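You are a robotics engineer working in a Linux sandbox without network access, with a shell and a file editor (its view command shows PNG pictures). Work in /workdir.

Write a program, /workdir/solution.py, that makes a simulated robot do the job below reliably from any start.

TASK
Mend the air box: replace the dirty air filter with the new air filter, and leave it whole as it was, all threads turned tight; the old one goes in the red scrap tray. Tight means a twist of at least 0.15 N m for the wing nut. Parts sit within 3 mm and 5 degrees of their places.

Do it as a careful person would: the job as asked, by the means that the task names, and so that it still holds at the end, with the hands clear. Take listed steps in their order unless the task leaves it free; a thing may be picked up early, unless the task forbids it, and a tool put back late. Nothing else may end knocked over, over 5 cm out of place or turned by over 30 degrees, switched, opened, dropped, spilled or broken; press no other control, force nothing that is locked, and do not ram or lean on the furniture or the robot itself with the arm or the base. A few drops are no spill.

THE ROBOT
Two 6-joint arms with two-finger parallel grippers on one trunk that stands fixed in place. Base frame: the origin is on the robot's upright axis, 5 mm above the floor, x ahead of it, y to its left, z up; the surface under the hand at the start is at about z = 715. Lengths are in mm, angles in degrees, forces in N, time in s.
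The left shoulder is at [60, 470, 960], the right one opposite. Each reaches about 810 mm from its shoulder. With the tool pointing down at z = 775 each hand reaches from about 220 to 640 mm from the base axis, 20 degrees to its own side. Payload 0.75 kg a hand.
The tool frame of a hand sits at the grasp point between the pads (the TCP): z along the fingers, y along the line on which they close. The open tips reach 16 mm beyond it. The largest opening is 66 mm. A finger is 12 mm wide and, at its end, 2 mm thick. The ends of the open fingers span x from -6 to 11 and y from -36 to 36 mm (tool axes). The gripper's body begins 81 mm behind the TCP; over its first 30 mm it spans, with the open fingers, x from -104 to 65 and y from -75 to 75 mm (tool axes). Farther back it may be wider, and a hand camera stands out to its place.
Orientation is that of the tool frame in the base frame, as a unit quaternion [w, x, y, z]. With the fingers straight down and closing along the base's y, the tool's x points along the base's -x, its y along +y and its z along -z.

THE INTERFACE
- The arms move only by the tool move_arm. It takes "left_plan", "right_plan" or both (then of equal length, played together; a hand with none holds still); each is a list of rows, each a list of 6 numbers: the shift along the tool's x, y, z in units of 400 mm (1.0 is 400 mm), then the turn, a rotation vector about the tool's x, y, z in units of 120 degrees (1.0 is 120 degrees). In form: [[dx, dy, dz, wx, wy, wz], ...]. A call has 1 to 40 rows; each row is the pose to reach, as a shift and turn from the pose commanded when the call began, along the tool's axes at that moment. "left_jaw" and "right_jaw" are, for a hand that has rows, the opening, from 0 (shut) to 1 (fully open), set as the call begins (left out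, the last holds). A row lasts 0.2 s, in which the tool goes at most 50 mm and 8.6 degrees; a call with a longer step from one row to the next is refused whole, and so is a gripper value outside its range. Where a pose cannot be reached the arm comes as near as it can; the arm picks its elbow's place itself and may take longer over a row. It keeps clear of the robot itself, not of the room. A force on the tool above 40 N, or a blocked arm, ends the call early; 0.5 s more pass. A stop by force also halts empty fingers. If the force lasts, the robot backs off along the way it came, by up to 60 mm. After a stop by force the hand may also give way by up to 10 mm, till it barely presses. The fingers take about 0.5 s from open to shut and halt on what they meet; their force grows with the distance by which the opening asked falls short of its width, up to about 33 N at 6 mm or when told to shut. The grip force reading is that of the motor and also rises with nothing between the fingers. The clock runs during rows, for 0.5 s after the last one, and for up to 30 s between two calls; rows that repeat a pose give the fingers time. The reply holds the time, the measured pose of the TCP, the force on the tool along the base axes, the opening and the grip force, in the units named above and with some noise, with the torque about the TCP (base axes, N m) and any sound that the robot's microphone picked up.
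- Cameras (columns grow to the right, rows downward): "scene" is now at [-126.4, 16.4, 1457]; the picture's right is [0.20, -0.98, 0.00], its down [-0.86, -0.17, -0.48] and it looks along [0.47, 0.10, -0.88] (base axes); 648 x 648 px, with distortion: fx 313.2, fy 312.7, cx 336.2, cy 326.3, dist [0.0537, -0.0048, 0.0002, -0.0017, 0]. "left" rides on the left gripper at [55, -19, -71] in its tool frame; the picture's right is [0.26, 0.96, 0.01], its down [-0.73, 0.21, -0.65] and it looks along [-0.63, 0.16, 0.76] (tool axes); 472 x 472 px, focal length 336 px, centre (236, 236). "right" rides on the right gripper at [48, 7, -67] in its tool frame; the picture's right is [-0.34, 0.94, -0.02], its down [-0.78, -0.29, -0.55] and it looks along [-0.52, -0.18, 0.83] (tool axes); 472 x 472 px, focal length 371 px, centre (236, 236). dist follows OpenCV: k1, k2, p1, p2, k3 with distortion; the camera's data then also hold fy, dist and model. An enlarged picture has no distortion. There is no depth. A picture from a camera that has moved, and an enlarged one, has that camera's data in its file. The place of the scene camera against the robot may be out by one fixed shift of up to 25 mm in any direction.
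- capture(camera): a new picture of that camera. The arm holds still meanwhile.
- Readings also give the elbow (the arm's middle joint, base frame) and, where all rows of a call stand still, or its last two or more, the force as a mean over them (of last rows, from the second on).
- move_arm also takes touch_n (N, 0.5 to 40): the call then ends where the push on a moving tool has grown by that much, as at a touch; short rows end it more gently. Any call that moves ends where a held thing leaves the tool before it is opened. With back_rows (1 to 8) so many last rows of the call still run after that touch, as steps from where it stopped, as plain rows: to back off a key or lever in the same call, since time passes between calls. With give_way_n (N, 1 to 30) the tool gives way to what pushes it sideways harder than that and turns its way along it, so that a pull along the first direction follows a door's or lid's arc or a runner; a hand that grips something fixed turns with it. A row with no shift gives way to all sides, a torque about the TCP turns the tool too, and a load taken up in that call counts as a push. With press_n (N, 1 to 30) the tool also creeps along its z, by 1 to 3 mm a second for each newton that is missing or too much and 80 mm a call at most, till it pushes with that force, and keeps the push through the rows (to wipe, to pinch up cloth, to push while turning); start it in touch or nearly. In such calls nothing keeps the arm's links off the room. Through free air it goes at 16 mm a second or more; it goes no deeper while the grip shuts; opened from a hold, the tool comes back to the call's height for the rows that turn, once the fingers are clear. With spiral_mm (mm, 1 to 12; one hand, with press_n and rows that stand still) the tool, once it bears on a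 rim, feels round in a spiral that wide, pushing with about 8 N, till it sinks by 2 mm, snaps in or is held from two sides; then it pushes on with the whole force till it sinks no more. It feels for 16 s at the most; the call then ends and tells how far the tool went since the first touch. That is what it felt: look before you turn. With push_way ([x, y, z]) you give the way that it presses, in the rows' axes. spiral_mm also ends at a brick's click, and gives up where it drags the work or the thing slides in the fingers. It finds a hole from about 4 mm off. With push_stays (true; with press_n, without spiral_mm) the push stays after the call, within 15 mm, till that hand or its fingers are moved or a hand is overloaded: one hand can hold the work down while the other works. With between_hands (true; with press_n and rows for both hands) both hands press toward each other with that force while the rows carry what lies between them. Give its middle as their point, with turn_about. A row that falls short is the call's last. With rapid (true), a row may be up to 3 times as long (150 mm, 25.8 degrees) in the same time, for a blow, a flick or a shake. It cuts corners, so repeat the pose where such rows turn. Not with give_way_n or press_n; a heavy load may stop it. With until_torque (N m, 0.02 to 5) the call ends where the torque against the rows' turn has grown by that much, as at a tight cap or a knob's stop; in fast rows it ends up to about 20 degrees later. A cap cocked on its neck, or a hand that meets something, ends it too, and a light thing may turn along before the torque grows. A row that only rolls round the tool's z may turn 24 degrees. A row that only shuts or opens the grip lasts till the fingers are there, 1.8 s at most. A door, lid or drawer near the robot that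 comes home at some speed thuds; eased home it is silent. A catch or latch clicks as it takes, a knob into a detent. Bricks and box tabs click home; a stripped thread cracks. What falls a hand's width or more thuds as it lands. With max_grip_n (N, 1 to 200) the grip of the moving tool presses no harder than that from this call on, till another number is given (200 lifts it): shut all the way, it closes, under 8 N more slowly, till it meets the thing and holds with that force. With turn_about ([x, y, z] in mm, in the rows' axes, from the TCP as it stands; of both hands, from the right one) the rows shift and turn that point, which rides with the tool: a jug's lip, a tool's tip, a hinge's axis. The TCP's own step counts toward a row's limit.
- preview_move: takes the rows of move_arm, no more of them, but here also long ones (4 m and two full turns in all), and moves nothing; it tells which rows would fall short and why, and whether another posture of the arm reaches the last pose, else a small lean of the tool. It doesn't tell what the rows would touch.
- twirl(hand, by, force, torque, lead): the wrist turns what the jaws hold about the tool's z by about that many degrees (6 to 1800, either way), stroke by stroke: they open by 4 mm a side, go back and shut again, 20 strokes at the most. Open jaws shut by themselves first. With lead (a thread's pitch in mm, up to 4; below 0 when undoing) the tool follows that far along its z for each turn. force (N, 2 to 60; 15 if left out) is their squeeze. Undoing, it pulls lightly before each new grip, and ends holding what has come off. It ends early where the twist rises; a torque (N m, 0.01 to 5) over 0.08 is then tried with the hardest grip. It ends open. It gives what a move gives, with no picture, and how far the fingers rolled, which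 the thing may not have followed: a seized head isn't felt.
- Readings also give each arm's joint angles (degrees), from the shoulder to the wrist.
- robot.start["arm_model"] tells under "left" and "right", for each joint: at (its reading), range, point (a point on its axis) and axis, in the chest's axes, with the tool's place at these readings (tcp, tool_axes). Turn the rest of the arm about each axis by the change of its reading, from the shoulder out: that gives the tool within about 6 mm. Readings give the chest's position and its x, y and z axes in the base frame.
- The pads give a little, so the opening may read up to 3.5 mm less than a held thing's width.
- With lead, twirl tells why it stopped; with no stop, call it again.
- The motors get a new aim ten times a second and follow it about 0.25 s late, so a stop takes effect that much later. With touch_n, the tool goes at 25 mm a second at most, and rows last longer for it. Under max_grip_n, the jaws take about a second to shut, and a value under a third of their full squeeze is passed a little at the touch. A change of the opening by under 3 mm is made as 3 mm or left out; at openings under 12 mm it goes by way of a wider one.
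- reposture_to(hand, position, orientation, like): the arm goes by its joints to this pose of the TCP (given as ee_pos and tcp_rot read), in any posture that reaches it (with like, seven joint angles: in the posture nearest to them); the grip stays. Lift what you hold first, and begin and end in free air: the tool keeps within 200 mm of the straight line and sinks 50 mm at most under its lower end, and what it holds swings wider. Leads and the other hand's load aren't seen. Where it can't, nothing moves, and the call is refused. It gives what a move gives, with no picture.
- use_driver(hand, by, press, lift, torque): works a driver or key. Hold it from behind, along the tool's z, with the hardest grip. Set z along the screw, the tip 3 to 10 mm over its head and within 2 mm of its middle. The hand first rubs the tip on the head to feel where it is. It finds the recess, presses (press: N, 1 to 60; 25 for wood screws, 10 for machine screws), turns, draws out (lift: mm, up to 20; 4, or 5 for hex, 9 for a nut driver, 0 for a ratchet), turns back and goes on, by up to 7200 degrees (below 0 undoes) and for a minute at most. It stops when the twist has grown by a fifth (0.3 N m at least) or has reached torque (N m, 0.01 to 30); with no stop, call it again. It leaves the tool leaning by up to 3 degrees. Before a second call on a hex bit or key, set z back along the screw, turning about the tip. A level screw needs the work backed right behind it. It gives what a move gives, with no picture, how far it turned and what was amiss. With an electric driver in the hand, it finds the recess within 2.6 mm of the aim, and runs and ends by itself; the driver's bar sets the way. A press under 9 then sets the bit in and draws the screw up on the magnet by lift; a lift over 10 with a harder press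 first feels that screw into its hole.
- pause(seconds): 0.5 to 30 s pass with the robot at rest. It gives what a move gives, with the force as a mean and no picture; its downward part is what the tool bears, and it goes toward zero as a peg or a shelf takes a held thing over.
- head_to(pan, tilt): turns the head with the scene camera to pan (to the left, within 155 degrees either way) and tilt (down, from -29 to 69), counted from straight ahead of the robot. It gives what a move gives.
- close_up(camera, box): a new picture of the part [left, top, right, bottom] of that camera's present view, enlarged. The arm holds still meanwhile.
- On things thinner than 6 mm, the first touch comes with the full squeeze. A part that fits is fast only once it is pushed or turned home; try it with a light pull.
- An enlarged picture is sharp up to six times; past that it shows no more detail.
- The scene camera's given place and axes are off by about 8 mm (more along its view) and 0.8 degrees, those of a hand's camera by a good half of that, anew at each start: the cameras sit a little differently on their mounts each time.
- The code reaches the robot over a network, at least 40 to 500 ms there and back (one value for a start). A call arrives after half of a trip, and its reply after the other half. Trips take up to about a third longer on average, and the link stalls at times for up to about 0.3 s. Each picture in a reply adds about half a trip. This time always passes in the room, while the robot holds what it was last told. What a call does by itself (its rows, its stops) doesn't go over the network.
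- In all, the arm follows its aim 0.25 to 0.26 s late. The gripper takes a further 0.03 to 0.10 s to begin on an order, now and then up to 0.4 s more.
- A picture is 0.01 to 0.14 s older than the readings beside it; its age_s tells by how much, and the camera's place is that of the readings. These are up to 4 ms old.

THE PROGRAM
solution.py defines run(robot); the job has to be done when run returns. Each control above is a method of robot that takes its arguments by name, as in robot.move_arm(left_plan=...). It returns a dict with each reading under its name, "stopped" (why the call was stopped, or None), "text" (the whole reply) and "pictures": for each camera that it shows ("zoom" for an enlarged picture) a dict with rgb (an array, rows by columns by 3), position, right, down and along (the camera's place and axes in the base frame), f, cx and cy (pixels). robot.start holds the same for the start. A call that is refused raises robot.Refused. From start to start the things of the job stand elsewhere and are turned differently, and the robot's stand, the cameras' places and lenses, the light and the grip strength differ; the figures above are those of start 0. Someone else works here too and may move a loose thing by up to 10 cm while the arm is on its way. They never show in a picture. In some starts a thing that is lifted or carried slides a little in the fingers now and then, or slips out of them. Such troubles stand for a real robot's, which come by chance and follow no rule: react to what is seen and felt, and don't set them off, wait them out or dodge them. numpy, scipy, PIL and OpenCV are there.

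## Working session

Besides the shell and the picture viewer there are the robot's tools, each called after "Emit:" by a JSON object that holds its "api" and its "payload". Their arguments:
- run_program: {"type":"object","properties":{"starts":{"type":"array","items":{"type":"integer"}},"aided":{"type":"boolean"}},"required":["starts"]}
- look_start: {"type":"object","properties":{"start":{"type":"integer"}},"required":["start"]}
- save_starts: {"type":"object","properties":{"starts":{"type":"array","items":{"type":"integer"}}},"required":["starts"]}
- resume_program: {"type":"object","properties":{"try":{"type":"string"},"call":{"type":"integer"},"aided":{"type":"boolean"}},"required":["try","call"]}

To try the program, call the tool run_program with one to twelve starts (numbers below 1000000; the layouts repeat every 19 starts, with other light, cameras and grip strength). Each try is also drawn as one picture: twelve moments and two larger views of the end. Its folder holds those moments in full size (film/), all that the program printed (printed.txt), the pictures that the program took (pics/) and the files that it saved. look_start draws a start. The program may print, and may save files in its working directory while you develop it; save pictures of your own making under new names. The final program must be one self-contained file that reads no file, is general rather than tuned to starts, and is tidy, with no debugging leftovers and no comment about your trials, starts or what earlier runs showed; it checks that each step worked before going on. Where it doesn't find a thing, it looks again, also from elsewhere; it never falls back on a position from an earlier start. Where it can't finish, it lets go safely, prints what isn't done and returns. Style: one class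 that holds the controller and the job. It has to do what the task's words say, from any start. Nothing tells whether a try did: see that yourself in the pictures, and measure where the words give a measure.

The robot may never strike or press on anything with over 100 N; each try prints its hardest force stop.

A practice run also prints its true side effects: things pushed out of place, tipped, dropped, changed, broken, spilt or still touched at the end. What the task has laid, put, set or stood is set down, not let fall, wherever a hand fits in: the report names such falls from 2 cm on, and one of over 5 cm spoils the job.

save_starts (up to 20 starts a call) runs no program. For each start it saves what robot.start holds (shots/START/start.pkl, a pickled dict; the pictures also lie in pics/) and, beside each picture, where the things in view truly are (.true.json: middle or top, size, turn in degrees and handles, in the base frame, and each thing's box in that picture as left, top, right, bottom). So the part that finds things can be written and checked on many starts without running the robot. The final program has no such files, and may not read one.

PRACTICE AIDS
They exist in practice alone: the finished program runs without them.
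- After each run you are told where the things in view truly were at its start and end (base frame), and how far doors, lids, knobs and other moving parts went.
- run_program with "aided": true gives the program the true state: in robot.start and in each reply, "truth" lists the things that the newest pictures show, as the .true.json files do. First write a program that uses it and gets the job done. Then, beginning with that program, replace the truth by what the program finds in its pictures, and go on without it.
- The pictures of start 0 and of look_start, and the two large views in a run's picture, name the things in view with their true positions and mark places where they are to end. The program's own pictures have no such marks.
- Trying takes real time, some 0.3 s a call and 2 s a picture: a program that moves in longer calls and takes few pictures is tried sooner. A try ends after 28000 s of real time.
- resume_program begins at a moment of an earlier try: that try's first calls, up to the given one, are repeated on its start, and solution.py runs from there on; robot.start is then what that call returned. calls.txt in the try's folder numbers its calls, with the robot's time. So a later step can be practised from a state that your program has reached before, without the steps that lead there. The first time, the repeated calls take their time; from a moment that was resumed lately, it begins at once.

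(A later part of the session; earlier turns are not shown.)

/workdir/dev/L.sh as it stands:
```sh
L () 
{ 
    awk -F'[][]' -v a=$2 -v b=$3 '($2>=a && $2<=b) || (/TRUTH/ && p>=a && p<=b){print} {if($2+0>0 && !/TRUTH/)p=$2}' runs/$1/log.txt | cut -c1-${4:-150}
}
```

```bash
cd /workdir && cat src/c_debug.py; grep -n "def " src/b_job.py
```

```text
# ======================= DEBUG =======================
import pickle as _pk, traceback as _tb, time as _time, sys as _sys
np.set_printoptions(precision=1,suppress=True,linewidth=220)
_LOG=open('log.txt','w'); _J=[None]; _N=[0]; _C=[0]; _REC=[]; _P=[0]
def log(*a): print(f'[{_C[0]}]',*[('['+' '.join('%g'%(round(v,1)+0) for v in x)+']') if isinstance(x,np.ndarray) and x.ndim==1 else x for x in a],file=_LOG,flush=True)
def v6(T): return np.r_[T[:3,3],turn_of(T)]
def v4(T): return np.r_[T[:3,3],yaw_of(T),tilt_of(T)]
_picture=picture
def picture(data,*a):
    p=_picture(data,*a); p.rgb=data['rgb']; p.call=_C[0]; p.idx=_P[0]; _P[0]+=1; return p
_match=match
def match(pics,model,guesses,*a):
    t=_time.process_time(); T,q=_match(pics,model,guesses,*a); f=_sys._getframe(1)
    if f.f_code.co_name.startswith('<'): f=f.f_back
    it=f.f_locals.get('item') or _J[0].held
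    tag=f.f_code.co_name+'_'+(it.name.replace(' ','').replace('wing','')[:8] if it else '')
    _shot(pics,model,T,q,tag,guesses[0],_time.process_time()-t); return T,q
_fit=fit
def fit(pics,model,guess,*a):
    T,q=_fit(pics,model,guess,*a); f=_sys._getframe(1)
    if f.f_code.co_name.startswith('watch'): _shot(pics,model,T,q,'wfit_'+('stud' if len(model)==2 else 'nut' if model is NUT else 'box'),guess)
    return T,q
def _shot(pics,model,T,q,tag,g,t=0):
    ims=[]
    for pic in pics:
        im=(255*(pic.rgb[...,::-1]/255.)**.65).astype(np.uint8); im[pic.clear<.5,2]=70; k=708/len(im); im=cv2.resize(im,(708,708),interpolation=cv2.INTER_CUBIC)
        for u in (traced(pic,model,T)[1]+.5)*k-.5:
            if abs(u).max()<5000: cv2.circle(im,tuple(np.round(u*16).astype(int)),16,(0,255,0),-1,cv2.LINE_AA,4)
        ims.append(im)
    cv2.imwrite(f'{_N[0]:03d}_{tag}.jpg',np.hstack(ims)); log(f'  #{_N[0]} {tag} {"".join(p.camera[0] for p in pics)} q {q:.2f}',v4(T),'chg',np.r_[(T-g)[:3,3],turn_of(T@inv(g))],'%.0fs'%t if t>3 else '')
    _REC.append(dict(n=_N[0],tag=tag,T=T,g=g,q=q,model=model,tool=_J[0].tool(),opening=_J[0].reading('opening'),truth=_J[0].state.get('truth'),box=_J[0].box.pose,pics=[dict(call=pic.call,idx=pic.idx,cam=pic.pose,f=pic.focal,c=pic.centre,clear=np.packbits(pic.clear>.5)) for pic in pics])); _N[0]+=1
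def _strip(p):
    if p is None: return None
    w=SimpleNamespace(**{k:v for k,v in vars(p.whole).items() if k not in ('planes','colours','rgb','whole')}); w.clear=np.float16(w.clear); w.whole=w
    return moved(w,p.fix)
def _light(s):
    arms=[SimpleNamespace(**{**vars(a),'view':_strip(a.view)}) for a in s.arms]
    return dict(arms=arms,arm=arms[s.arm.name=='right'],overview=_strip(s.overview),views=[_strip(v) for v in s.views])
def _wrap(name,after=None):
    f=getattr(AirBoxRepair,name)
    def g(self,*a,**k):
        d=[getattr(x,'name',x) for x in a if not isinstance(x,np.ndarray) and not hasattr(x,'planes') and not callable(x)]
        if after is None: log(name,*d,self.arm.name,'t',self.state['time'])
        if name in ('persist','insert','set_down','screw_on','find') and after is None: _pk.dump({k:v for k,v in vars(self).items() if k not in ('robot','state')}|_light(self),open(f'state_{_C[0]}.pk','wb'))
        try: r=f(self,*a,**k)
        except Exception as e:
            if name in ('transfer','screw_on','slide_box','find','survey') and after is None: log('!!',name,repr(e),'\n      TRUTH',_tr(self,'filter','nut','cover','black air','scrap tray'))
            raise
        if after: 
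            t=after(self,r,*a)
            if t is not None: log('  '+name,*t)
        return r
    setattr(AirBoxRepair,name,g)
def _tr(s,*names): return [(t['name'],t['centre'],t['yaw'],t['tilt']) for t in s.state.get('truth',[]) if any(n in t['name'] for n in names)]
for _n in 'persist screw_on slide_box transfer find calibrate unscrew insert set_down check_seated close_in wrench fasten'.split():
    if hasattr(AirBoxRepair,_n): _wrap(_n)
_wrap('route',lambda s,r,*a:(a[0].name,r[0].name,'lean %.0f'%tilt_of(r[1]@DOWN),v4(r[2]),r[3]) if r and _sys._getframe(2).f_code.co_name!='reserve_spots' else None)
_wrap('working_place',lambda s,r:(v4(s.box.pose),v4(r),[None if p.spot is None else v4(p.spot)[[0,1,3]] for p in s.parts]))
_wrap('lower',lambda s,r,*a:('%.1f'%r,'xy',(s.tool()-a[0])[:2,3],s.reading('wrist_force')) if len(a)>1 or r>3 else None)
_wrap('grip',lambda s,r,*a:(s.reading('opening'),s.reading('finger_force'),s.tool()[:3,3]) if a[0]!=30 or not r else None)
_wrap('play',lambda s,r,*a:('W o',s.reading('opening'),'T',s.reading('ft_torque')[2],'F',s.reading('wrist_force'),apply(s.tool(),[4.5,0,0])) if _sys._getframe(2).f_code.co_name=='wrench' else None)
def print(*a,**k):
    import builtins
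    if k or a==('CRASH',): builtins.print(*a,**k)
    else: log('PRINT',*a)
_wrap('sight_hold',lambda s,r,*a:(r,v6(s.hold@s.held.grips[0]@DOWN)[:3],'tilt',lean_of(s.hold@DOWN)[:2]))
def _rel(s,it):
    tr=s.state.get('truth',[]); b=[t for t in tr if t['name']=='black air box']; out=[]
    for t in tr:
        if b and it.name.split()[0].replace('first','wing').replace('second','wing') in t['name']:
            out.append(np.r_[apply(turn(z=-yaw_of(s.box.pose)-wrap(b[0]['yaw']-yaw_of(s.box.pose),180)),np.subtract(t['centre'],b[0]['centre']))+[0,0,45.6]-(it.seat@it.middle)[:3,3],wrap(t['yaw']-b[0]['yaw'],180),t['tilt']])
    return min(out,key=lambda v:norm(v[:3])) if out else ''
_wrap('observe',lambda s,r,*a:(r,v4(inv(s.box.pose@s.held.seat)@s.link@s.tool()@s.hold),'true',_rel(s,s.held),'link',(s.link@s.tool()-s.tool())[:3,3]))
_wrap('find',lambda s,r,it:(it.where,) if it.seat is None else (it.where,v4(inv(s.box.pose@it.seat)@it.pose),'true',_rel(s,it)))
_wrap('centre_camera',lambda s,r,*a:(s.arm.mount[:3,3],turn_of(s.arm.skew)))
_wrap('calibrate',lambda s,r,*a:(s.arm.mount[:3,3],turn_of(s.arm.skew)))
_wrap('spin',lambda s,r,*a:('%.0f'%a[0],'q6',s.reading('joint angles')[6],'o',s.reading('opening'),'T',s.reading('ft_torque')[2],'F',s.reading('wrist_force'),s.tool()[:3,3]) if s.reading('opening')<36 else None)
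_wrap('settle',lambda s,r,*a:('poor',v6(inv(s.reachable(a[0]))@s.tool())) if norm((inv(s.reachable(a[0]))@s.tool())[:3,3]*[1,1,.6])>(a[1] if len(a)>1 else 1) else None)
_call=AirBoxRepair.call
def _c(self,control,**k):
    r=_call(self,control,**k); _C[0]+=1
    ex=[l for l in r['text'].split('\n') if l and not l.startswith(('time','left_','right_','chest','head pan','taken','stops so far')) and 'joints allow' not in l] if control=='move_arm' else []
    if ex or r['stopped']: log('  TEXT',r['stopped'],ex)
    return r
AirBoxRepair.call=_c
_TR=[]; _move=AirBoxRepair.move
def _m(self,goal,pace=30,learn=False):
    q0=self.joints(); b=self.arm.bias.copy()
    try: _move(self,goal,pace,learn)
    finally:
        q1=self.joints(); _TR.append(dict(c=_C[0],by=_sys._getframe(1).f_code.co_name,arm=self.arm.name,q0=q0,q1=q1,qt=backward(self.arm,within_reach(self.arm,self.as_read(goal)),q1),qa=backward(self.arm,self.arm.command,q1),bias=b,F=self.reading('wrist_force'),T=self.reading('ft_torque'),J=forward(self.arm,q1)[1],miss=(self.tool()-goal)[:3,3],held=self.held and self.held.name))
AirBoxRepair.move=_m
_wrap('move',lambda s,r,*a:('ST',s.reading('wrist_force'),(s.tool()-a[0])[:3,3],'true',_rel(s,s.held)) if _sys._getframe(2).f_code.co_name=='start_thread' else None)
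_wrap('move',lambda s,r,*a:('SL',s.reading('wrist_force'),s.reading('ft_torque'),v4(s.tool()@DOWN),(s.tool()-a[0])[:3,3]) if 'slide_box' in [_sys._getframe(k).f_code.co_name for k in (2,)] else None)
_wrap('start_thread',lambda s,r:(r,))
def _restore(job,folder,n,start):
    st=_pk.load(open(f'/workdir/runs/{folder}/state_{n}.pk','rb'))
    for a,b in zip(job.things,st['things']): vars(b).update({k:v for k,v in vars(a).items() if k not in ('pose','where','spot','tried','undone')})
    vars(job).update(st)
    for x in job.filters: x.model=FILTER
    for x in job.nuts: x.model=NUT
    for p in [job.overview]+job.views+[a.view for a in job.arms]: p.clear=p.whole.clear=np.float32(p.whole.clear)
def run(robot):
    if 'arm_model' not in robot.start or 'scene' not in robot.start.get('pictures',{}):
        st=_pk.load(open('/workdir/shots/3/start.pkl','rb')); robot.start.setdefault('arm_model',st['arm_model']); robot.start['pictures']=st['pictures']
    job=_J[0]=AirBoxRepair(robot); t=_time.time()
    try: _main(job)
    except Exception: log(''.join(l for l in _tb.format_exc().splitlines(True) if not set(l.strip())<=set('~^') and ', in g' not in l and 'r=f(self' not in l)); print('CRASH')
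    finally: _pk.dump(_REC,open('rec.pk','wb')); _pk.dump(_TR,open('trace.pk','wb')); log('END real %.0f cpu %.0f mem %.0f'%(_time.time()-t,_time.process_time(),__import__('resource').getrusage(0).ru_maxrss/1e3))
def _main(job): job.run()
24:def side_grips(middle, half_width, cant=0):
30:def thing(name, model, room, seat=None, **traits):
48:    def __init__(self, robot):
86:    def new_arm(self, name):
99:    def call(self, control, **arguments):
104:    def reading(self, key):
107:    def read_pose(self):
110:    def joints(self):
113:    def tool(self):
117:    def as_read(self, pose):
120:    def reachable(self, pose, pivot=None):
124:    def play(self, rows, **options):
138:    def command(self, poses):
151:    def move(self, goal, pace=30, learn=False):
169:    def strained(self):
174:    def settle(self, goal, tolerance=1.0, pace=10):
186:    def lower(self, goal, press=0):
201:    def travel(self, goal, pace=30):
216:    def ease(self):
221:    def spin(self, angle, pace=23, **options):
229:    def jaws(self, opening):
232:    def roll(self, pose):
235:    def porch(self):
240:    def rest(self):
248:    def stow(self):
261:    def use(self, arm):
271:    def overlook(self):
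276:    def close_up(self, view, pose, span):
284:    def hand_picture(self, mask=True):
292:    def registered(self, view, known):
310:    def step_back(self):
321:    def lose(item):
325:    def model_of(self, item):
339:    def screen(self, pic, item, pose):
353:    def note(self, item, pose):
363:    def sight(self, item, span=8, spin=6, tilt=2.0, pic=None):
384:    def expect(self, item, span=8, spin=6, tilt=2.0):
395:    def sight_hold(self):
411:    def watch(self, view, guess):
432:    def match_held_nut(pic, guess, hand):
440:    def observe(self):
457:    def view_box(self, span=15, spin=6):
464:    def spot(self, item, pic, guesses, span, step):
477:    def survey(self):
483:        def spotted(item):
514:    def calibrate(self, arm, box_yaw):
533:    def seek(self, item):
540:        def examine(place, *searching):
547:        def lying(attitudes):
573:    def find(self, item):
602:    def chart_table(self):
607:        def behind(item, margin=50):
628:    def heights(self, planning=False):
642:    def grasps(self, grips):
648:    def strain(arm, tools, heights, most_lean, most_excess):
668:    def free_spots(self, item, near, arms):
692:    def route(self, item, where, spare=False):
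699:        def costs(options, poses, most_lean=62, most_excess=0):
712:        def cheapest(kind, poses, extra, *limits):
745:    def any_route(self, item, where):
751:    def goals(self, item, where):
762:    def reserve_spots(self):
774:    def working_place(self):
794:    def close_in(self, item, grasp, gap=66):
819:    def holds(self, width):
822:    def grip(self, width):
826:    def take(self, item):
834:    def release(self):
840:    def let_go(self):
843:    def withdraw(self):
846:    def pick(self, item, grasp):
856:    def set_down(self, item, goal, kind):
881:    def check_tray(self):
891:    def insert(self, item, seat):
893:        def tool_at(offset, height):
899:        def line_up(offset, height, tolerance):
907:        def seated():
935:    def transfer(self, item, where):
971:    def slide_box(self, way):
1001:    def on_nut(self, nut, grasp, way):
1006:    def sight_nut(self, nut, spin):
1013:    def face_nut(self, nut, grasp, way):
1028:    def grip_wings(self, nut, way):
1032:    def wrench(self, nut, way, strokes):
1049:    def roll_left(self, way):
1052:    def centre_camera(self, nut):
1062:    def reach_nut(self, nut):
1081:    def unscrew(self, nut):
1106:    def start_thread(self):
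1108:        def twist(press, *angles):
1127:    def screw_on(self, nut):
1154:    def fasten(self, nut):
1168:    def back_off(self):
1175:    def persist(self, step, *arguments):
1193:    def draw_near(self):
1200:    def push_back(self):
1208:    def give_up(self):
1223:    def run(self):
1241:def run(robot):
```

```bash
cd /workdir && sed -n 1,270p src/b_job.py
```

```text
# ---------------------------------------------------------------- the job

POOR_FIT, FAIR_FIT, GOOD_FIT = 0.35, 0.45, 0.55
FLAT = [0.01] * 3     # the doubt about a known height and tilt
IMPOSSIBLE = 1e5      # cost of a pose that the arm cannot take
DETOUR = 300          # cost of putting a thing down on its way
PAD_CENTRE = 4.5      # the pads lie this far along the tool's x from the roll axis
WING_SPAN = 30
THREAD = 6            # turns, and mm, from a nut's first bite to its seat
TIGHT = 0.46          # N m as read; covers all friction on top of the twist asked for
LIGHT_PULL = 11       # N as read; a little more than the joints' friction
ROUGH_TABLE = 720     # the height at which the search begins
DECK_EDGE, DECK_TOP = 185, 835  # the robot's own deck
WING_GRASP = shift(z=20.5) @ turn(z=90) @ DOWN
PROBES = [(0, 0)] * 3 + [(radius * np.cos(angle), radius * np.sin(angle))
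                         for radius, count in ((1.6, 6), (3.2, 10)) for angle in np.arange(count) * 2 * np.pi / count]
HAND = np.array([[x, y, z] for z, xs, ys in (  # fingertips, fingers, camera and body, in the tool frame
    (16, (5,), (-30, 30)), (-20, (-12, 18), (-45, 45)), (-50, (-20, 10), (-65, 65)), (-55, (70,), (-25, 25)),
    (-81, (-104, -50, 0, 65), (-75, -25, 25, 75))) for x in xs for y in ys])


def side_grips(middle, half_width, cant=0):
    """The pads' poses across the top and bottom of a thing, from either of its long sides."""
    return [shift(0, -side * half_width, middle) @ turn(x=side * (90 + cant)) @ turn(y=lean)
            for side in (1, -1) for lean in (0, -14, 14)]


def thing(name, model, room, seat=None, **traits):
    """What is known of a thing.

    room: half sizes of the table that it takes up, with the fingers. seat: its pose in the box.
    catch: how far over the seat it stops if it misses. lean: how far the tool may lean there.
    tip: a tilt from which it rights itself. widths: the fingers' opening on it along each of its axes.
    grips: the pads' poses on it. spare_grips: more of them, for when it has toppled or is hard to reach.
    rests, leanings: how it may lie on a level top, and on other things. spot: the table room set aside for it.
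    where: "box", "tray", "table", "hand", "astray" if it came to lie elsewhere, or None if it has to be sought.
    tried: the grasps that were tried on it where it lies. undone: how far a nut has been unscrewed.
    """
    return SimpleNamespace(name=name, model=model, room=prism(*room, 10, 0, 0), seat=seat, pose=None, spot=None,
                           tried=[], middle=shift(z=corners(model)[:, 2].max() / 2), **traits)


class AirBoxRepair:
    """The controller and the job. A step raises InterruptedError to be begun anew, RuntimeError to give up."""

    def __init__(self, robot):
        self.robot = robot
        self.state = dict(robot.start)
        self.arms = [self.new_arm(name) for name in ("left", "right")]
        self.held = self.hold = None  # the thing in the hand and its pose in the tool frame
        self.link = np.eye(4)         # from where the hand reckons the held thing to be to where it is seen
        self.views = []               # of the resting cameras, their poses corrected by the box
        self.overview = self.table = self.tall = None
        self.drawn = np.zeros(6)      # how far the hands have slid and turned the box
        self.box = thing("air box", BASE, (115, 65), where="table")
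        self.tray = thing("scrap tray", TRAY, (85, 65), where="table")
        self.cover = thing(
            "cover", COVER, (90, 51), shift(z=40), where="box", catch=14, lean=8, tip=43, widths=(30, 30, 40),
            grips=[shift(z=60)], spare_grips=side_grips(20, 38) + side_grips(20, 38, 12),
            rests=[turn(x) for x in (0, 90, -90, 138, -138)],
            leanings=[turn(x, y) for x in (0, -18, 18, -36, 36) for y in (0, -18, 18)])
        self.old, self.new = self.filters = [thing(
            name, FILTER, (55, 42), shift(z=14), where=where, catch=6, lean=22, tip=30, widths=(0, 47, 55),
            grips=[shift(z=48) @ turn(y=lean) for lean in (0, -7, 7, -14, 14)],
            spare_grips=[shift(z=48) @ turn(y=lean) for lean in (-20, 20)] + side_grips(27.6, 24),
            rests=[turn(x) for x in (0, 90, -90)],
            leanings=[turn(y=y) @ turn(x) for x in (0, -25, 25, -60, 60, -90, 90) for y in (0, -25, 25)])
            for name, where in (("dirty filter", "box"), ("new filter", "table"))]
        self.nuts = [thing(
            name, NUT, (32, 22), shift(x, 0, 80 + THREAD), where="box", catch=5, lean=8, tip=30,
            widths=(WING_SPAN, 13.5, 0), undone=0,
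            grips=[shift(z=4) @ turn(x, y) @ shift(z=14.5) for x, y in ((0, 0), (0, -16), (0, 16), (-15, 0), (15, 0))],
            spare_grips=[shift(z=10) @ turn(x=side * angle) @ turn(z=90) @ shift(z=12.5)
                         for side in (1, -1) for angle in range(60, 131, 10)],
            rests=[turn(x) for x in (0, 90, -90, 122, -122)],
            leanings=[turn(x) @ turn(z=roll) for x in (90, -90) for roll in (16, -16)])
            for name, x in (("first wing nut", 64), ("second wing nut", -64))]
        self.parts = [*self.filters, self.cover, *self.nuts]
        self.things = [self.box, self.tray, *self.parts]

    # ------------------------------------------------------------ moving an arm

    def new_arm(self, name):
        """skew: the tool's true turn against its readings. mount: the camera's true pose against its data.

        view: the camera's picture from the arm's rest. out: whether the arm has left its rest.
        command: the pose last commanded. bias: what has been learnt about the joints' lag.
        """
        model = self.state["arm_model"][name]
        chest = shift(*self.state["chest position"])
        shoulder = apply(chest, model["point"][1])
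        return SimpleNamespace(name=name, model=model, chest=chest, shoulder=shoulder,
                               tip=frame(model["tcp"], np.transpose(model["tool_axes"])), view=None, out=False,
                               command=None, bias=np.zeros((2, 6)), skew=np.eye(4), mount=np.eye(4))

    def call(self, control, **arguments):
        reply = getattr(self.robot, control)(**arguments)
        self.state.update(reply)
        return reply

    def reading(self, key):
        return self.state[f"{self.arm.name}_{key}"]

    def read_pose(self):
        return frame(self.reading("ee_pos"), Rotation.from_quat(np.roll(self.reading("tcp_rot"), -1)).as_matrix())

    def joints(self):
        return backward(self.arm, self.read_pose(), np.array(self.reading("joint angles"))[JOINTS])

    def tool(self):
        """Where the tool truly is."""
        return frame(self.reading("ee_pos"), self.arm.skew @ self.read_pose())

    def as_read(self, pose):
        return frame(pose[:3, 3], self.arm.skew.T @ pose)

    def reachable(self, pose, pivot=None):
        pose = within_reach(self.arm, self.as_read(pose), pivot)
        return frame(pose[:3, 3], self.arm.skew @ pose)

    def play(self, rows, **options):
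        """Run rows given in mm and degrees, and notice if the held thing gets lost."""
        arm = self.arm
        options[f"{arm.name}_plan"] = (np.array(rows) / [400, 400, 400, 120, 120, 120]).tolist()
        stopped = self.call("move_arm", **options)["stopped"]
        arm.command = arm.command @ shift(*rows[-1][:3]) @ turn(*rows[-1][3:])
        if stopped:
            arm.command = forward(arm, self.joints() + STOP_LAG)[0]
        if self.held and (self.reading("opening") < 2 or "left the tool" in (stopped or "")):
            lost, self.held = self.held, None
            lost.pose, lost.where = self.tool() @ self.hold, None
            raise InterruptedError(f"the {lost.name} slipped out of the fingers")
        return stopped

    def command(self, poses):
        """Send the arm's aim through these poses."""
        aims = [self.arm.command]
        for pose in poses:
            step = inv(aims[-1]) @ pose
            count = int(max(norm(step[:3, 3]) / 48, norm(turn_of(step)) / 8)) + 1
            aims += [blend(aims[-1], pose, part) for part in np.arange(1, count + 1) / count]
        for first in range(1, len(aims), 22):
            rows = inv(self.arm.command) @ np.array(aims[first:first + 22])
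            stopped = self.play([np.r_[row[:3, 3], turn_of(row)] for row in rows])
            if stopped:
                raise InterruptedError(f"the arm was stopped: {stopped}")

    def move(self, goal, pace=30, learn=False):
        """Move the tool, aiming each joint ahead by its lag. In free air it can learn from the miss."""
        arm, course = self.arm, [self.joints()]
        for pose in path(arm, self.read_pose(), within_reach(arm, self.as_read(goal)), pace):
            course.append(backward(arm, pose, course[-1]))
        slack = [0.02, 0.025, 0.04, 0.06, 0.06, 0.1]
        ways = np.sign(course[-1] - course[0]) * (abs(course[-1] - course[0]) > slack)
        last, aims = course[0], []
        for angles in course[1:]:
            moving = abs(angles - last) > slack
            ways, last = np.where(moving, np.sign(angles - last), ways), np.where(moving, angles, last)
            if not aims:
                aims.append(course[0] + lag(arm, angles, ways))
            aims.append(angles + lag(arm, angles, ways))
        self.command([forward(arm, angles)[0] for angles in aims + aims[-1:]])
        if learn and not self.strained():
            arm.bias += np.clip(course[-1] - self.joints(), -0.6, 0.6) * np.where([ways < 0, ways > 0], 0.45, 0.2)

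    def strained(self):
        """Whether the tool meets more force than the joints' friction explains."""
        force = self.reading("wrist_force")
        return force[2] > 13 or norm(force) > 30

    def settle(self, goal, tolerance=1.0, pace=10):
        """Correct the tool's pose till it is at the goal, or just clear of what it comes to bear on."""
        goal = self.reachable(goal)
        for _ in range(8):
            miss = inv(goal) @ self.tool()
            if max(norm(miss[:3, 3] * [1, 1, 0.6]), norm(turn_of(miss))) < tolerance:
                return
            self.move(goal, pace, learn=True)
            if self.strained():
                self.move(shift(z=max((self.tool() - goal)[2, 3], 0) + 1) @ goal, pace)
                return

    def lower(self, goal, press=0):
        """Sink in short stages till press beyond the goal or a touch; returns the height left.

        Friction alone can hold the tool back or read as some newtons, but hardly both at once.
        """
        height = (self.tool() - goal)[2, 3]
        for aim in [*np.linspace(height, -press, int(abs(height + press) / 5) + 2)[1:], -press - 3, -press - 6]:
            if aim < -press and height < 3:
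                break
            self.move(shift(z=aim) @ goal, 2.5)
            height, force = (self.tool() - goal)[2, 3], self.reading("wrist_force")[2]
            if force > np.interp(height - aim, (1, 3), (14, 7.5)) or height - aim > 14:
                break
        return height

    def travel(self, goal, pace=30):
        """Go up, across and down, no higher than it takes to clear what lies on the way."""
        start, goal = self.tool(), self.reachable(goal)
        points = np.vstack([HAND[:2], corners(self.held.model, self.hold)]) if self.held else HAND[:2]
        poses, chart = [start] + path(self.arm, start, goal, 25), grown(self.heights(), 15)
        hang = max(pose[2, 3] - apply(pose, points)[:, 2].min() for pose in poses)
        height = chart[footprint(np.vstack([apply(pose, points) for pose in poses]))].max()
        height += hang + (38 if self.held else 20)
        for pose in poses:
            body = apply(pose, HAND)
            height = max(height, pose[2, 3] + (sample(chart, cells(body)) + 10 - body[:, 2]).max())
        if start[2, 3] < height - 4:
            self.move(shift(z=height - start[2, 3]) @ start, pace / 3)
        self.move(shift(z=max(height - goal[2, 3], 0)) @ goal, pace)

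    def ease(self):
        """Aim where the tool is, so that the arm pushes no way."""
        angles = self.joints()
        self.command([forward(self.arm, angles + lag(self.arm, angles, 0))[0]])

    def spin(self, angle, pace=23, **options):
        """Roll the wrist alone; positive is anticlockwise from above."""
        count = int(np.ceil(abs(angle) / pace)) or 1
        stopped = self.play([[0, 0, 0, 0, 0, -angle * k / count] for k in range(1, count + 1)], **options)
        if stopped:
            self.ease()
        return stopped

    def jaws(self, opening):
        self.play([[0.0] * 6], **{f"{self.arm.name}_jaw": opening / 66})

    def roll(self, pose):
        return stance(self.arm, self.as_read(pose))[3]

    def porch(self):
        """A high pose between the arm's rest and the work."""
        way = self.box.pose[:2, 3] - self.arm.shoulder[:2]
        return shift(*(self.arm.shoulder + [*(380 * way / norm(way)), 70])) @ DOWN

    def rest(self):
        """A pose aside of the work, from which the hand's camera sees the box past the fingertips."""
        shoulder = self.arm.shoulder
        wrist = shoulder + [190, 30 * np.sign(shoulder[1]), 290]
        way = (self.box.pose[:3, 3] if self.overview else [400, 0, ROUGH_TABLE]) - wrist
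        heading, slant = np.degrees(np.arctan2([way[1], norm(way[:2])], [way[0], -way[2]]))
        return shift(*wrist) @ turn(z=heading) @ turn(y=12 - slant) @ DOWN @ shift(z=TOOL_LENGTH)

    def stow(self):
        """Take the arm to its rest, out of the scene camera's view and of the other arm's way."""
        arm = self.arm
        if arm.out:
            self.travel(self.porch(), 40)
        if arm.out or not arm.view:
            rest = self.rest()
            self.call("reposture_to", hand=arm.name, position=rest[:3, 3].tolist(),
                      orientation=np.roll(Rotation.from_matrix(rest[:3, :3]).as_quat(), 1).tolist())
            arm.command, arm.out = rest, False
            self.play([[0.0] * 6] * 4, **({} if self.held else {f"{arm.name}_jaw": 1}))
            arm.view = self.hand_picture()

    def use(self, arm):
        if arm is not self.arm:
            self.stow()
            self.arm = arm
        if not arm.out:
            arm.out, self.views = True, [view for view in self.views if view.camera != arm.name]
            self.move(self.porch(), 40)

    # ------------------------------------------------------------ looking
```

```bash
cd /workdir && sed -n 790,1245p src/b_job.py
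```

```text
        raise RuntimeError("the box cannot be brought within reach")

    # ------------------------------------------------------------ handling

    def close_in(self, item, grasp, gap=66):
        """Bring the open fingers round a thing, looking at it on the way."""
        planned = item.pose
        if self.reading("opening") < 63:
            self.jaws(66)
        view = self.reachable(planned @ grasp @ shift(20, 0, -75), planned[:3, 3])
        self.travel(view)
        self.settle(view, 8, 20)
        self.expect(item, 30, 12)
        if differ(item.pose, planned, 35):
            raise InterruptedError(f"the {item.name} lies otherwise than planned for")
        if gap < 66:
            self.jaws(gap)
        self.settle(item.pose @ grasp @ shift(z=-36), 3)
        self.expect(item)
        goal = self.reachable(item.pose @ grasp)
        if apart(goal @ shift(z=-27), self.tool()) > 22:
            raise InterruptedError(f"the {item.name} has moved")
        self.settle(goal @ shift(z=-27), 2)
        for depth in (18, 9, 0):
            height = self.lower(goal @ shift(z=-depth))
            if height > (5 if depth else 6):
                raise InterruptedError(f"the fingers met something at the {item.name}")
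        self.settle(shift(z=height * (height > 2.5)) @ goal)

    def holds(self, width):
        return abs(self.reading("opening") - width) < max(4, width / 6)

    def grip(self, width):
        self.jaws(0)
        return self.holds(width)

    def take(self, item):
        """Note that a thing is in the fingers, which have drawn it to their middle."""
        self.held, self.hold, item.where, item.tried = item, inv(self.tool()) @ item.pose, "hand", []
        middle = (self.hold @ item.middle)[:3, 3]
        across = self.hold[:3, abs(self.hold[1, :3]).argmax()]
        squaring = np.degrees(np.arcsin(np.cross(across, [0, np.sign(across[1]), 0])))
        self.hold = nudged(self.hold, np.r_[0, -middle[1], 0, squaring], middle)

    def release(self):
        item, self.held = self.held, None
        item.pose, item.where = self.tool() @ self.hold, "table"
        self.ease()
        self.let_go()

    def let_go(self):
        self.jaws(min(self.reading("opening") + 20, 66))

    def withdraw(self):
        self.move(self.tool() @ shift(z=-35), 8)

    def pick(self, item, grasp):
        width = item.widths[abs(grasp[:3, 1]).argmax()]
        item.tried.append(grasp)
        self.close_in(item, grasp, width + 20 if item.model is NUT else 66)
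        if not self.grip(width):
            item.where = None
            raise InterruptedError(f"the fingers missed the {item.name}")
        self.take(item)
        self.move(shift(z=18) @ self.tool(), 4)

    def set_down(self, item, goal, kind):
        """Carry the held thing to a place on the table or in the tray and stand it there."""
        middle = (goal @ item.middle)[:3, 3]
        self.travel(shift(z=20) @ self.reachable(goal @ inv(self.hold), middle), 20)
        self.sight_hold()
        if kind == "tray":
            self.check_tray()
        target = self.reachable(goal @ inv(self.hold), middle)
        target = shift(z=lowest(item.model, goal) - lowest(item.model, target @ self.hold)) @ target
        self.settle(shift(z=min(45 if kind == "tray" else 25, (self.tool() - target)[2, 3])) @ target, 3)
        if self.lower(target, 16) > (23 if kind == "tray" else 11):
            self.table, item.spot = self.table & ~footprint(corners(item.model, goal)), None
            self.tray.where = None if kind == "tray" else "table"
            self.withdraw()
            raise InterruptedError(f"something lies where the {item.name} was to go")
        self.release()
        self.withdraw()
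        if kind == "table":
            item.pose, item.spot = level(item.pose), goal
        if kind == "table" and self.sight(item, 12, 0, 1.5) and tilt_of(item.pose) < 8:
            item.pose = level(item.pose)
        else:
            self.find(item)
        item.spot = None

    def check_tray(self):
        """Make sure that the tray has stayed where it was."""
        for view in self.views:
            pic = self.close_up(view, self.tray.pose, 150)
            hide(pic, fingers(66) + PALM + placed(self.held.model, self.hold), self.tool())
            pose, quality = match([pic], TRAY, [self.tray.pose], 30, 3, [8, 8, 0.05, 0.1, 0.1, 4])
            if quality > FAIR_FIT and apart(pose, self.tray.pose) < 22:
                return
        self.lose(self.tray)

    def insert(self, item, seat):
        """Line the held part up with its seat and lower it; where it catches, lift it and feel around."""
        def tool_at(offset, height):
            tool = inv(self.link) @ shift(*offset, height) @ self.box.pose @ seat @ inv(self.hold)
            if tilt_of(tool @ DOWN) > item.lean + 4 or norm(turn_of(self.reachable(tool) @ inv(tool))) > 3 + height / 4:
                raise InterruptedError(f"the {item.name} sits askew in the fingers")
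            return tool

        def line_up(offset, height, tolerance):
            for _ in range(4):
                self.settle(tool_at(offset, height), 0.8 * tolerance, 5)
                if not self.observe():
                    return
                if abs((self.tool() - tool_at(offset, height)) @ self.hold @ foot)[:2].max() < tolerance:
                    return

        def seated():
            before = self.hold
            self.sight_hold()
            seen = self.observe()
            if not seen:
                self.hold = min(before, self.hold, key=lambda hold: hold[2, 3])
            error = inv(self.box.pose @ seat) @ self.link @ self.tool() @ self.hold
            aside = seen and norm(error[:2, 3]) > 3
            return max(error[2, 3], (error @ foot)[2].max() - 2) < item.catch / 2 and not aside

        foot = np.c_[item.model[0][0][:28], np.ones(28)].T
        self.link = np.eye(4)
        self.travel(tool_at((0, 0), item.catch + 22), 20)
        height = (self.tool() - tool_at((0, 0), 0))[2, 3]
        self.sight_hold()
        line_up((0, 0), height, 4)
        if self.lower(tool_at((0, 0), item.catch + 8)) > 5:
            self.box.where = None
            raise InterruptedError(f"the {item.name} met something over its seat")
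        for offset in PROBES:
            line_up(offset, item.catch + 3, 0.8)
            self.lower(tool_at(offset, 0), 1)
            if self.start_thread() if item.model is NUT else seated():
                return
            height = (self.link @ self.tool() @ self.hold - self.box.pose @ seat)[2, 3]
            self.move(shift(z=max(item.catch + 5 - height, 4)) @ self.tool(), 3)
        raise InterruptedError(f"the {item.name} does not go into its seat")

    def transfer(self, item, where):
        """Take a thing one leg toward a place; tells whether it is there."""
        if item.where == where:
            return True
        if where != "table":
            self.step_back()
        arm, grasp, goal, kind = self.any_route(item, where)
        self.use(arm)
        anchor = self.tray if kind == "tray" else self.box
        relative = inv(anchor.pose) @ goal
        if not self.held and kind == "tray":
            self.travel(self.reachable(shift(z=130) @ goal @ grasp @ shift(x=45), goal[:3, 3]))
            self.expect(self.tray, 30, 12)
            self.tray.pose = level(shift(z=(self.box.pose - self.tray.pose)[2, 3]) @ self.tray.pose)
        if item.model is NUT and item.where == "box":
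            self.unscrew(item)
            goal = self.any_route(item, where)[2]
        elif not self.held:
            hid_box = item.where == "astray" and apart(item.pose, self.box.pose) < 100
            self.pick(item, grasp)
            if hid_box and kind == "box" or tilt_of(goal) > 60:
                return False  # plan anew, with the box in view and the thing as it is held
        if kind != "box":
            self.set_down(item, anchor.pose @ relative if kind == "tray" else goal, kind)
            return item.where == where
        self.insert(item, relative)
        self.release()
        if item.model is NUT:
            self.note(self.box, shift(*(item.pose - self.link @ item.pose)[:3, 3]) @ self.box.pose)
            item.where = "box"
        else:
            item.pose = self.link @ item.pose
            self.withdraw()
            self.find(item)
        return item.where == where

    def slide_box(self, way):
        """Slide the shut box over the table by its tube; way is a shift and a turn."""
        ends = self.box.pose, nudged(self.box.pose, way)
        self.use(min(self.arms, key=lambda arm: max(stretch(arm, pose) for pose in ends)))
        self.view_box()
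        start = self.box.pose
        heading = np.degrees(np.arctan2(way[1], way[0])) - yaw_of(start)
        grasps = [shift(z=100) @ turn(z=heading + flip) @ DOWN @ shift(x=-PAD_CENTRE) for flip in (90, 270)]
        self.close_in(self.box, min(grasps, key=lambda grasp: abs(self.roll(start @ grasp))))
        self.jaws(0)
        gripped = self.tool()
        target, lead = nudged(level(gripped @ DOWN) @ DOWN, way, self.box.pose[:3, 3]), np.zeros(2)
        with suppress(InterruptedError):  # friction alone can stop an outstretched arm
            for _ in range(8):  # the soft arm has to aim well beyond the target for the box to follow
                self.move(shift(*lead) @ target, 4)
                short = (target - self.tool())[:2, 3]
                lead += short
                if short @ way[:2] <= 5 * norm(way[:2]) or norm(lead) > 60:
                    break
        way = slide_between(gripped, self.tool())
        self.note(self.box, nudged(self.box.pose, way))
        self.drawn += way
        self.ease()
        self.jaws(66)
        self.withdraw()
        self.view_box(span=25, spin=12)
        self.drawn += slide_between(start, self.box.pose) - way

    # ------------------------------------------------------------ the wing nuts

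    def on_nut(self, nut, grasp, way):
        """Of the two upright tool poses for a grasp of a nut, the one that leaves the wrist most roll this way."""
        poses = [level(nut.pose) @ turn(z=flip) @ grasp for flip in (0, 180)]
        return min(poses, key=lambda pose: way * self.roll(pose) + 1000 * (abs(self.roll(pose)) > ROLL_LIMIT - 10))

    def sight_nut(self, nut, spin):
        """Look at a nut on its stud that should be between the open fingers."""
        nut.pose = level(nut.pose)
        self.expect(nut, 5, spin, 0.3)
        if apart(nut.pose, self.tool()) > 11:
            raise InterruptedError("the air box has moved")

    def face_nut(self, nut, grasp, way):
        """With the fingers round a nut on its stud: open, wind the wrist back, look, and get ready to grip.

        Each grip drags the loose box a little toward the hand, so the hand stays on the side that it came from.
        """
        if self.reading("opening") < WING_SPAN + 11:
            self.jaws(WING_SPAN + 14)
        self.spin(self.roll(self.on_nut(nut, grasp, way)) - self.roll(self.tool()))
        self.sight_nut(nut, 90)
        creep = (nut.pose - self.box.pose @ nut.seat)[:2, 3]
        goal = shift(*np.clip(-0.3 * creep, -1, 1)) @ self.on_nut(nut, grasp, way)
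        if abs(self.roll(goal) - self.roll(self.tool())) > 15:
            self.spin(self.roll(goal) - self.roll(self.tool()))
        self.settle(goal)

    def grip_wings(self, nut, way):
        self.face_nut(nut, WING_GRASP, way)
        return self.grip(WING_SPAN)

    def wrench(self, nut, way, strokes):
        """Inch a nut round by its body, the fingers' edges behind its wings; tells whether it got tight."""
        self.face_nut(nut, nut.grips[0] @ turn(z=22 * way) @ DOWN @ shift(x=-PAD_CENTRE), way)
        if not self.grip(nut.widths[1]):
            return False
        self.ease()
        twists = [0, 0]
        for _ in range(strokes):
            angle = -way * (5 if max(twists[-2:]) < TIGHT / 2 else 2.5)
            step = shift(x=PAD_CENTRE) @ turn(z=angle) @ shift(x=-PAD_CENTRE)
            if self.play([[*step[:3, 3], 0, 0, angle]]) or abs(self.reading("opening") - nut.widths[1]) > 7:
                break
            twists.append(self.reading("ft_torque")[2])
            if np.mean(twists[-3:]) > TIGHT or twists[-1] > 1.35 * TIGHT:
                return True
        return False

    def roll_left(self, way):
        return min(180, ROLL_LIMIT - way * self.roll(self.tool()))

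    def centre_camera(self, nut):
        """Refine the camera's place against the roll axis from two looks at a nut, half a turn apart."""
        places = []
        for roll in (90, -90):
            self.spin(roll - self.roll(self.tool()))
            self.sight_nut(nut, 0)
            places.append(apply(nut.pose, [0, 0, 9]))
        error = self.tool()[:3, :3].T @ (places[1] - places[0]) / 2
        self.arm.mount = shift(*np.clip(-error[:2], -2, 2)) @ self.arm.mount

    def reach_nut(self, nut):
        """Come down round a nut that is on its stud."""
        self.use(min(self.arms, key=lambda arm: stretch(arm, nut.pose)))
        pic = self.view_box()
        self.sight(nut, 4, 90, 0.3, pic)
        grasp = min((self.on_nut(nut, WING_GRASP, way) for way in (1, -1)), key=lambda pose: abs(self.roll(pose)))
        self.travel(shift(z=30) @ grasp)
        self.settle(shift(z=30) @ grasp, 2)
        pic = self.expect(self.box, 6, 0)
        if not self.sight(nut, 6, 90, 0.3, pic):
            nut.where = None
            raise InterruptedError(f"the {nut.name} is not on its stud")
        self.jaws(WING_SPAN + 14)
        hover = shift(z=6) @ frame((nut.pose @ WING_GRASP)[:3, 3], grasp)  # the hand sinks a little as it rolls
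        self.settle(shift(z=12) @ hover, 1.5)
        self.lower(hover)
        self.settle(hover)
        self.centre_camera(nut)

    def unscrew(self, nut):
        """Turn a nut off in half turns and lift it clear of its stud."""
        self.reach_nut(nut)
        if not nut.undone:
            self.wrench(nut, 1, 8)
        for _ in range(30):
            if not self.grip_wings(nut, 1):
                continue
            hold, angle = inv(self.tool()) @ nut.pose, self.roll_left(1)
            self.ease()
            self.spin(angle)
            nut.pose = self.tool() @ hold
            if not self.holds(WING_SPAN):
                continue
            nut.undone += angle
            if nut.undone > 360 * THREAD + 90:
                low = self.tool()
                self.move(shift(z=8) @ low, 2)
                if (self.tool() - low)[2, 3] > 4:
                    nut.pose, nut.undone = self.tool() @ hold, 0
                    self.take(nut)
                    return
                self.move(low, 2)
        raise RuntimeError(f"the {nut.name} does not come off")

    def start_thread(self):
        """Turn the held nut back and on again, pressed on its stud; tells whether it then holds against a pull."""
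        def twist(press, *angles):
            for angle in angles:
                turning = self.hold @ turn(z=middle + angle - self.roll(self.tool())) @ inv(self.hold)
                self.move(shift(z=-press) @ self.tool() @ turning, 2)

        middle = np.clip(self.roll(self.tool()), 45 - ROLL_LIMIT, ROLL_LIMIT - 45)
        twist(2, 35, 0, -35)
        low = self.tool()
        for pull in (6, 9):
            self.move(shift(z=pull) @ low, 2)
            if self.reading("wrist_force")[2] < -LIGHT_PULL:
                self.move(low, 2)
                return True
            if (self.tool() - low)[2, 3] > 3:
                break
        twist(0, 45)
        self.sight_hold()
        return False

    def screw_on(self, nut):
        """Run a nut down that is on its stud between the open fingers, and tighten it."""
        rises = []
        for _ in range(36):
            if not self.grip_wings(nut, -1):
                continue
            rises.append((nut.pose - self.box.pose @ nut.seat)[2, 3] + THREAD)
            hold, angle = inv(self.tool()) @ nut.pose, self.roll_left(-1)
            if len(rises) < 3 or rises[-1] > rises[0] - 0.7:
                self.move(shift(z=-2) @ self.tool(), 2)
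            else:
                self.ease()
            if len(rises) < 2 * THREAD - 2:
                stopped = self.spin(-angle, 15, until_torque=0.15)
            else:
                stopped = any(self.spin(-angle / 2, 3, until_torque=0.1) for _ in range(2))
            nut.pose = self.tool() @ hold
            if (stopped or not self.holds(WING_SPAN)) and self.wrench(nut, -1, 26):
                break
        else:
            nut.where = None
            raise InterruptedError(f"the {nut.name} does not get tight")
        self.jaws(WING_SPAN + 14)
        self.ease()
        self.withdraw()
        self.sight(self.box, 15)

    def fasten(self, nut):
        """Take a nut one leg toward being tight on its stud; tells whether it is."""
        if nut.where == "box":
            self.reach_nut(nut)
        if not self.transfer(nut, "box"):
            return False
        self.screw_on(nut)
        self.find(nut)
        if nut.where == "box" and (nut.pose - self.box.pose @ nut.seat)[2, 3] > 2.5 - THREAD:
            self.transfer(nut, "table")  # it has jammed before its seat
        return nut.where == "box"

    # ------------------------------------------------------------ the whole job

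    def back_off(self):
        """Take empty fingers away from whatever they were at."""
        if self.arm.out and not self.held:
            self.ease()
            self.let_go()
            self.withdraw()

    def persist(self, step, *arguments):
        """Repeat a step till it is done, starting over when a thing slips, is moved or catches."""
        troubled = False
        for _ in range(10):
            try:
                if troubled:
                    self.back_off()
                for item in self.things:
                    if item.where is None:
                        self.find(item)
                if step(*arguments):
                    return
                troubled = False
            except InterruptedError as trouble:
                print(f"Starting over, as {trouble}.")
                troubled = True
        raise RuntimeError("it failed too often")

    def draw_near(self):
        """Slide the box to where the hands can do the job; tells whether it is there."""
        start, place = self.box.pose, self.working_place()
        if apart(place, start) > 1:
            self.slide_box(np.r_[(place - start)[:3, 3], 0, 0, 0])
        return apart(place, start) <= 1

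    def push_back(self):
        """Slide the box back by as much as it was drawn near; tells whether that is done."""
        if max(norm(self.drawn[:2]), abs(self.drawn[5])) > 15:
            self.slide_box(-self.drawn)
            return False
        self.stow()
        return True

    def give_up(self):
        """Put down what is held and take the arm to its rest."""
        troubles = (InterruptedError, RuntimeError, ValueError, cv2.error, self.robot.Refused)
        with suppress(*troubles):
            if self.held:
                self.transfer(self.held, "table")
        with suppress(*troubles):
            if self.held:
                self.lower(shift(z=(self.box.pose - self.tool() @ self.hold)[2, 3]) @ self.tool())
                self.release()
                self.withdraw()
        with suppress(*troubles):
            self.back_off()
            self.stow()

    def run(self):
        steps = [("find the things", self.survey),
                 ("bring the box within reach", self.draw_near),
                 *((f"take off the {part.name}", self.transfer, part, "table") for part in (*self.nuts, self.cover)),
                 ("put the dirty filter in the scrap tray", self.transfer, self.old, "tray"),
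                 *((f"fit the {part.name}", self.transfer, part, "box") for part in (self.new, self.cover)),
                 *((f"tighten the {nut.name}", self.fasten, nut) for nut in self.nuts),
                 ("leave the box where it stood", self.push_back)]
        for index, (_, *step) in enumerate(steps):
            try:
                self.persist(*step)
            except (RuntimeError, ValueError, cv2.error, self.robot.Refused) as trouble:
                self.give_up()
                print(f"Stopped, as {trouble}. Not done: {'; '.join(step[0] for step in steps[index:])}.")
                return
        print("The new filter is in, the box is shut and tight, and the dirty filter is in the scrap tray.")


def run(robot):
    AirBoxRepair(robot).run()
```

```bash
cd /workdir && . dev/L.sh; ls runs/058_start165 | grep -E "state_|log|calls" | tr '\n' ' '; echo; grep -n -E "screw_on|wrench|fasten" runs/058_start165/log.txt | cut -c1-120; tail -60 runs/058_start165/log.txt | cut -c1-170
```

```text
calls.txt log.txt state_0.pk state_1008.pk state_1022.pk state_176.pk state_191.pk state_309.pk state_324.pk state_339.pk state_354.pk state_381.pk state_399.pk state_40.pk state_412.pk state_435.pk state_477.pk state_525.pk state_539.pk state_560.pk state_602.pk state_616.pk state_63.pk state_641.pk state_676.pk state_706.pk state_821.pk state_834.pk state_859.pk state_889.pk 
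35:[77] wrench first wing nut 1 8 left t 126.2
89:[207] wrench second wing nut 1 8 left t 293.8
290:[616] fasten first wing nut left t 817.1
350:[689] fasten first wing nut left t 905.4
359:[706] screw_on first wing nut left t 933.8
388:[796] wrench first wing nut -1 26 left t 1100.8
416:[834] fasten second wing nut left t 1131.5
456:[889] screw_on second wing nut left t 1215.1
483:[985] wrench second wing nut -1 26 left t 1367.8
[898]   spin -180 q6 -139.6 o 29.6 T 0.06 F [-7.9, 8.3, 5.6] [458 61 825.5]
[901]   #253 sight_secondnu l q 0.97 [457.9 61.1 807.2 82.9 0] chg [0.5 0.4 1.7 0 0 0] 
[905]   spin -180 q6 -138.9 o 29.6 T 0.03 F [-9.8, 10.7, 3.3] [458.3 60.8 827.3]
[908]   #254 sight_secondnu l q 0.97 [457.9 61 806.3 -97.5 0] chg [0.3 0.3 0.1 0 0 -0.8] 
[916]   settle poor [-0.6 -0.6 -0.8 0.2 -0.2 0]
[919]   spin -180 q6 -139.3 o 29.6 T 0.08 F [-7.7, 8.2, 4.8] [456.9 60.5 826.4]
[922]   #255 sight_secondnu l q 0.97 [457.9 60.5 806.1 81.3 0] chg [0.4 0.6 0.9 0 0 -1.7] 
[927]   spin -180 q6 -140.3 o 29.6 T 0.07 F [11.9, -13.0, 0.3] [457.9 60.2 826.6]
[930]   #256 sight_secondnu l q 0.97 [458.1 60.3 805.4 -98.8 0.1] chg [0.5 0.3 -0.5 0 0 -0.8] 
[933]   spin -180 q6 -140.1 o 29.6 T 0.06 F [9.7, -10.9, 2.1] [457.4 60.2 826.3]
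[936]   #257 sight_secondnu l q 0.96 [457.8 60 805 81.1 0] chg [0.5 -0.5 -0.4 0 0 -0.5] 
[939]   spin -180 q6 -140.3 o 29.6 T 0.02 F [-4.6, 4.2, 0.4] [457.3 60.2 825.9]
[942]   #258 sight_secondnu l q 0.97 [457.9 60 804.4 -98.5 0.1] chg [0.3 -0.7 -0.4 0 0 0.1] 
[948]   spin -180 q6 -140.0 o 29.6 T 0.03 F [-3.7, 2.0, -1.4] [457.3 59.7 824.7]
[951]   #259 sight_secondnu l q 0.96 [457.7 59.6 803.8 80.6 0] chg [-0.2 0.3 -0.5 0 0 -1.5] 
[956]   spin -180 q6 -140.7 o 29.6 T 0.02 F [8.0, -9.0, 1.3] [457.7 59.5 824.8]
[959]   #260 sight_secondnu l q 0.97 [457.8 59.4 803.2 -99 0.1] chg [-0.1 -0.4 -0.6 0 0 -0.3] 
[962]   spin -180 q6 -140.5 o 29.6 T 0.06 F [-2.0, 2.8, 1.2] [457.4 59.4 824.8]
[965]   #261 sight_secondnu l q 0.95 [457.9 59.6 802.8 81.7 0] chg [0 -0.1 -0.4 0 0 -0.2] 
[970]   spin -90 q6 -50.2 o 29.6 T 0.07 F [4.5, -5.2, -1.0] [457.7 59.4 823.1]
[971]   spin -90 q6 -140.1 o 29.6 T 0.05 F [3.7, -4.4, -1.8] [457.8 59.2 822.9]
[974]   #262 sight_secondnu l q 0.97 [457.8 59.1 802.4 -99.1 0] chg [0.5 0.3 -0.1 0 0 -1.2] 
[983]   spin -90 q6 -50.6 o 29.6 T 0.08 F [14.4, -16.0, 3.2] [457.6 59.4 822]
[984]   TEXT stopped in row 24 (left hand): the torque grew by the amount asked; the commanded pose is now the measured one ['stopped in row 24 (left hand): the torque gr
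[985]   spin -90 q6 -117.9 o 29.6 T -0.1 F [-19.7, 22.4, -8.5] [457.6 59.3 822.1]
[985] wrench second wing nut -1 26 left t 1367.8
[988]   #263 sight_secondnu l q 0.94 [457.9 59.8 801.4 103.6 0.1] chg [0.8 0.5 -0.9 -0.1 0.1 -0.6] 
[992]   grip 11.8 31.8 [458.5 64.2 820]
[994]   play W o 11.8 T 0.29 F [-2.4, 2.1, -0.8] [457.9 59.9 820]
[995]   play W o 11.8 T 0.32 F [-3.7, 3.6, -1.1] [457.9 59.8 820.1]
[996]   play W o 11.8 T 0.31 F [-1.5, 1.0, -2.0] [457.9 59.9 820.2]
[997]   play W o 11.8 T 0.35 F [-4.6, 4.7, -2.4] [457.8 59.9 820.2]
[998]   play W o 11.8 T 0.33 F [-2.7, 1.8, -2.9] [457.9 59.9 820.2]
[999]   play W o 11.8 T 0.33 F [-19.6, 19.1, -8.1] [457.8 59.8 820.2]
[1000]   play W o 11.8 T 0.36 F [-19.7, 19.0, -7.6] [457.8 59.8 820.3]
[1001]   play W o 12.2 T 0.4 F [-19.8, 20.6, -8.6] [457.8 59.7 820.3]
[1002]   play W o 12.2 T 0.46 F [-0.8, -0.1, -4.3] [457.8 59.7 820.3]
[1003]   play W o 12.2 T 0.47 F [-2.4, 0.3, -4.1] [457.8 59.7 820.3]
[1004]   play W o 12.2 T 0.48 F [8.3, -9.8, -1.4] [457.8 59.7 820.1]
[1008]   #264 sight_airbox l q 0.75 [408.4 97.8 722.3 139.6 0.9] chg [0.8 -1.5 1.4 -0.6 0.7 0.1] 
[1008] find second wing nut left t 1389.9
[1014]   #265 registered_ s q 0.88 [406.3 102.5 724 140.1 0.1] chg [-3.7 3.4 2 0 0 0.5] 
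[1015]   #266 registered_ s q 0.85 [406.6 102.7 723.7 140.1 0.1] chg [0.3 0.2 -0.3 0.1 0 0] 
[1016]   #267 registered_ l q 0.92 [401.9 112.2 705 140.1 2.4] chg [-5.9 9.3 -17 2 1.3 0] 
[1017]   #268 registered_ l q 0.92 [410.1 98.9 718.3 140.5 0.2] chg [1.1 -1.3 -0.9 -0.1 -0.4 0.3] 
[1018]   #269 registered_ r q 0.91 [406.6 103.2 723.7 140.3 0.1] chg [-1.2 0.3 1.7 0.1 0.1 0.2] 
[1019]   #270 registered_ r q 0.76 [407.6 101.2 722.9 140 0.1] chg [0 -0.8 0.3 -0.1 0 -0.2] 
[1022]   #271 examine_secondnu slr q 0.95 [456.5 62.5 802.6 82.6 0.2] chg [-2.2 4.9 -5.3 0 0.2 -21] 
[1022]   find box [0.7 -0.3 -5.3 -57.5 0.2] true [-0.5 0.7 -5.9 -58 0]
[1022] persist left t 1398.5
[1022] slide_box left t 1398.5
[1025]   #272 sight_airbox l q 0.86 [410.5 99.5 723.3 139.4 0.6] chg [2.7 -3.4 1.3 -0.2 -0.5 -0.6] 
[1025] close_in air box left t 1410.3
[1027]   #273 sight_airbox l q 0.95 [410.7 100.9 722.1 139.5 0.4] chg [1.8 0.6 -0.9 0.2 -0.3 0] 
[1029]   #274 sight_airbox l q 0.82 [410 99.4 722 139.2 0.4] chg [0.4 -0.9 -0.1 -0.2 -0.3 -0.2] 
[1042]   move SL [-26.4, 29.1, 4.5] [-0.33, -0.41, -0.01] [447.7 52.3 821.2 -137.7 1.3] [-4 3.6 -0.9]
[1043]   TEXT stopped in row 5 (left hand): the force on the tool passed its limit at 40 N (the readings are from after the stop); the commanded pose is now the measured 
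[1049]   #275 sight_airbox l q 0.88 [452.1 53 722 141.1 0.8] chg [-2.2 0.2 0 0 0.8 3.5] 
[1053] PRINT The new filter is in, the box is shut and tight, and the dirty filter is in the scrap tray.
[1053] END real 1781 cpu 90 mem 320
```

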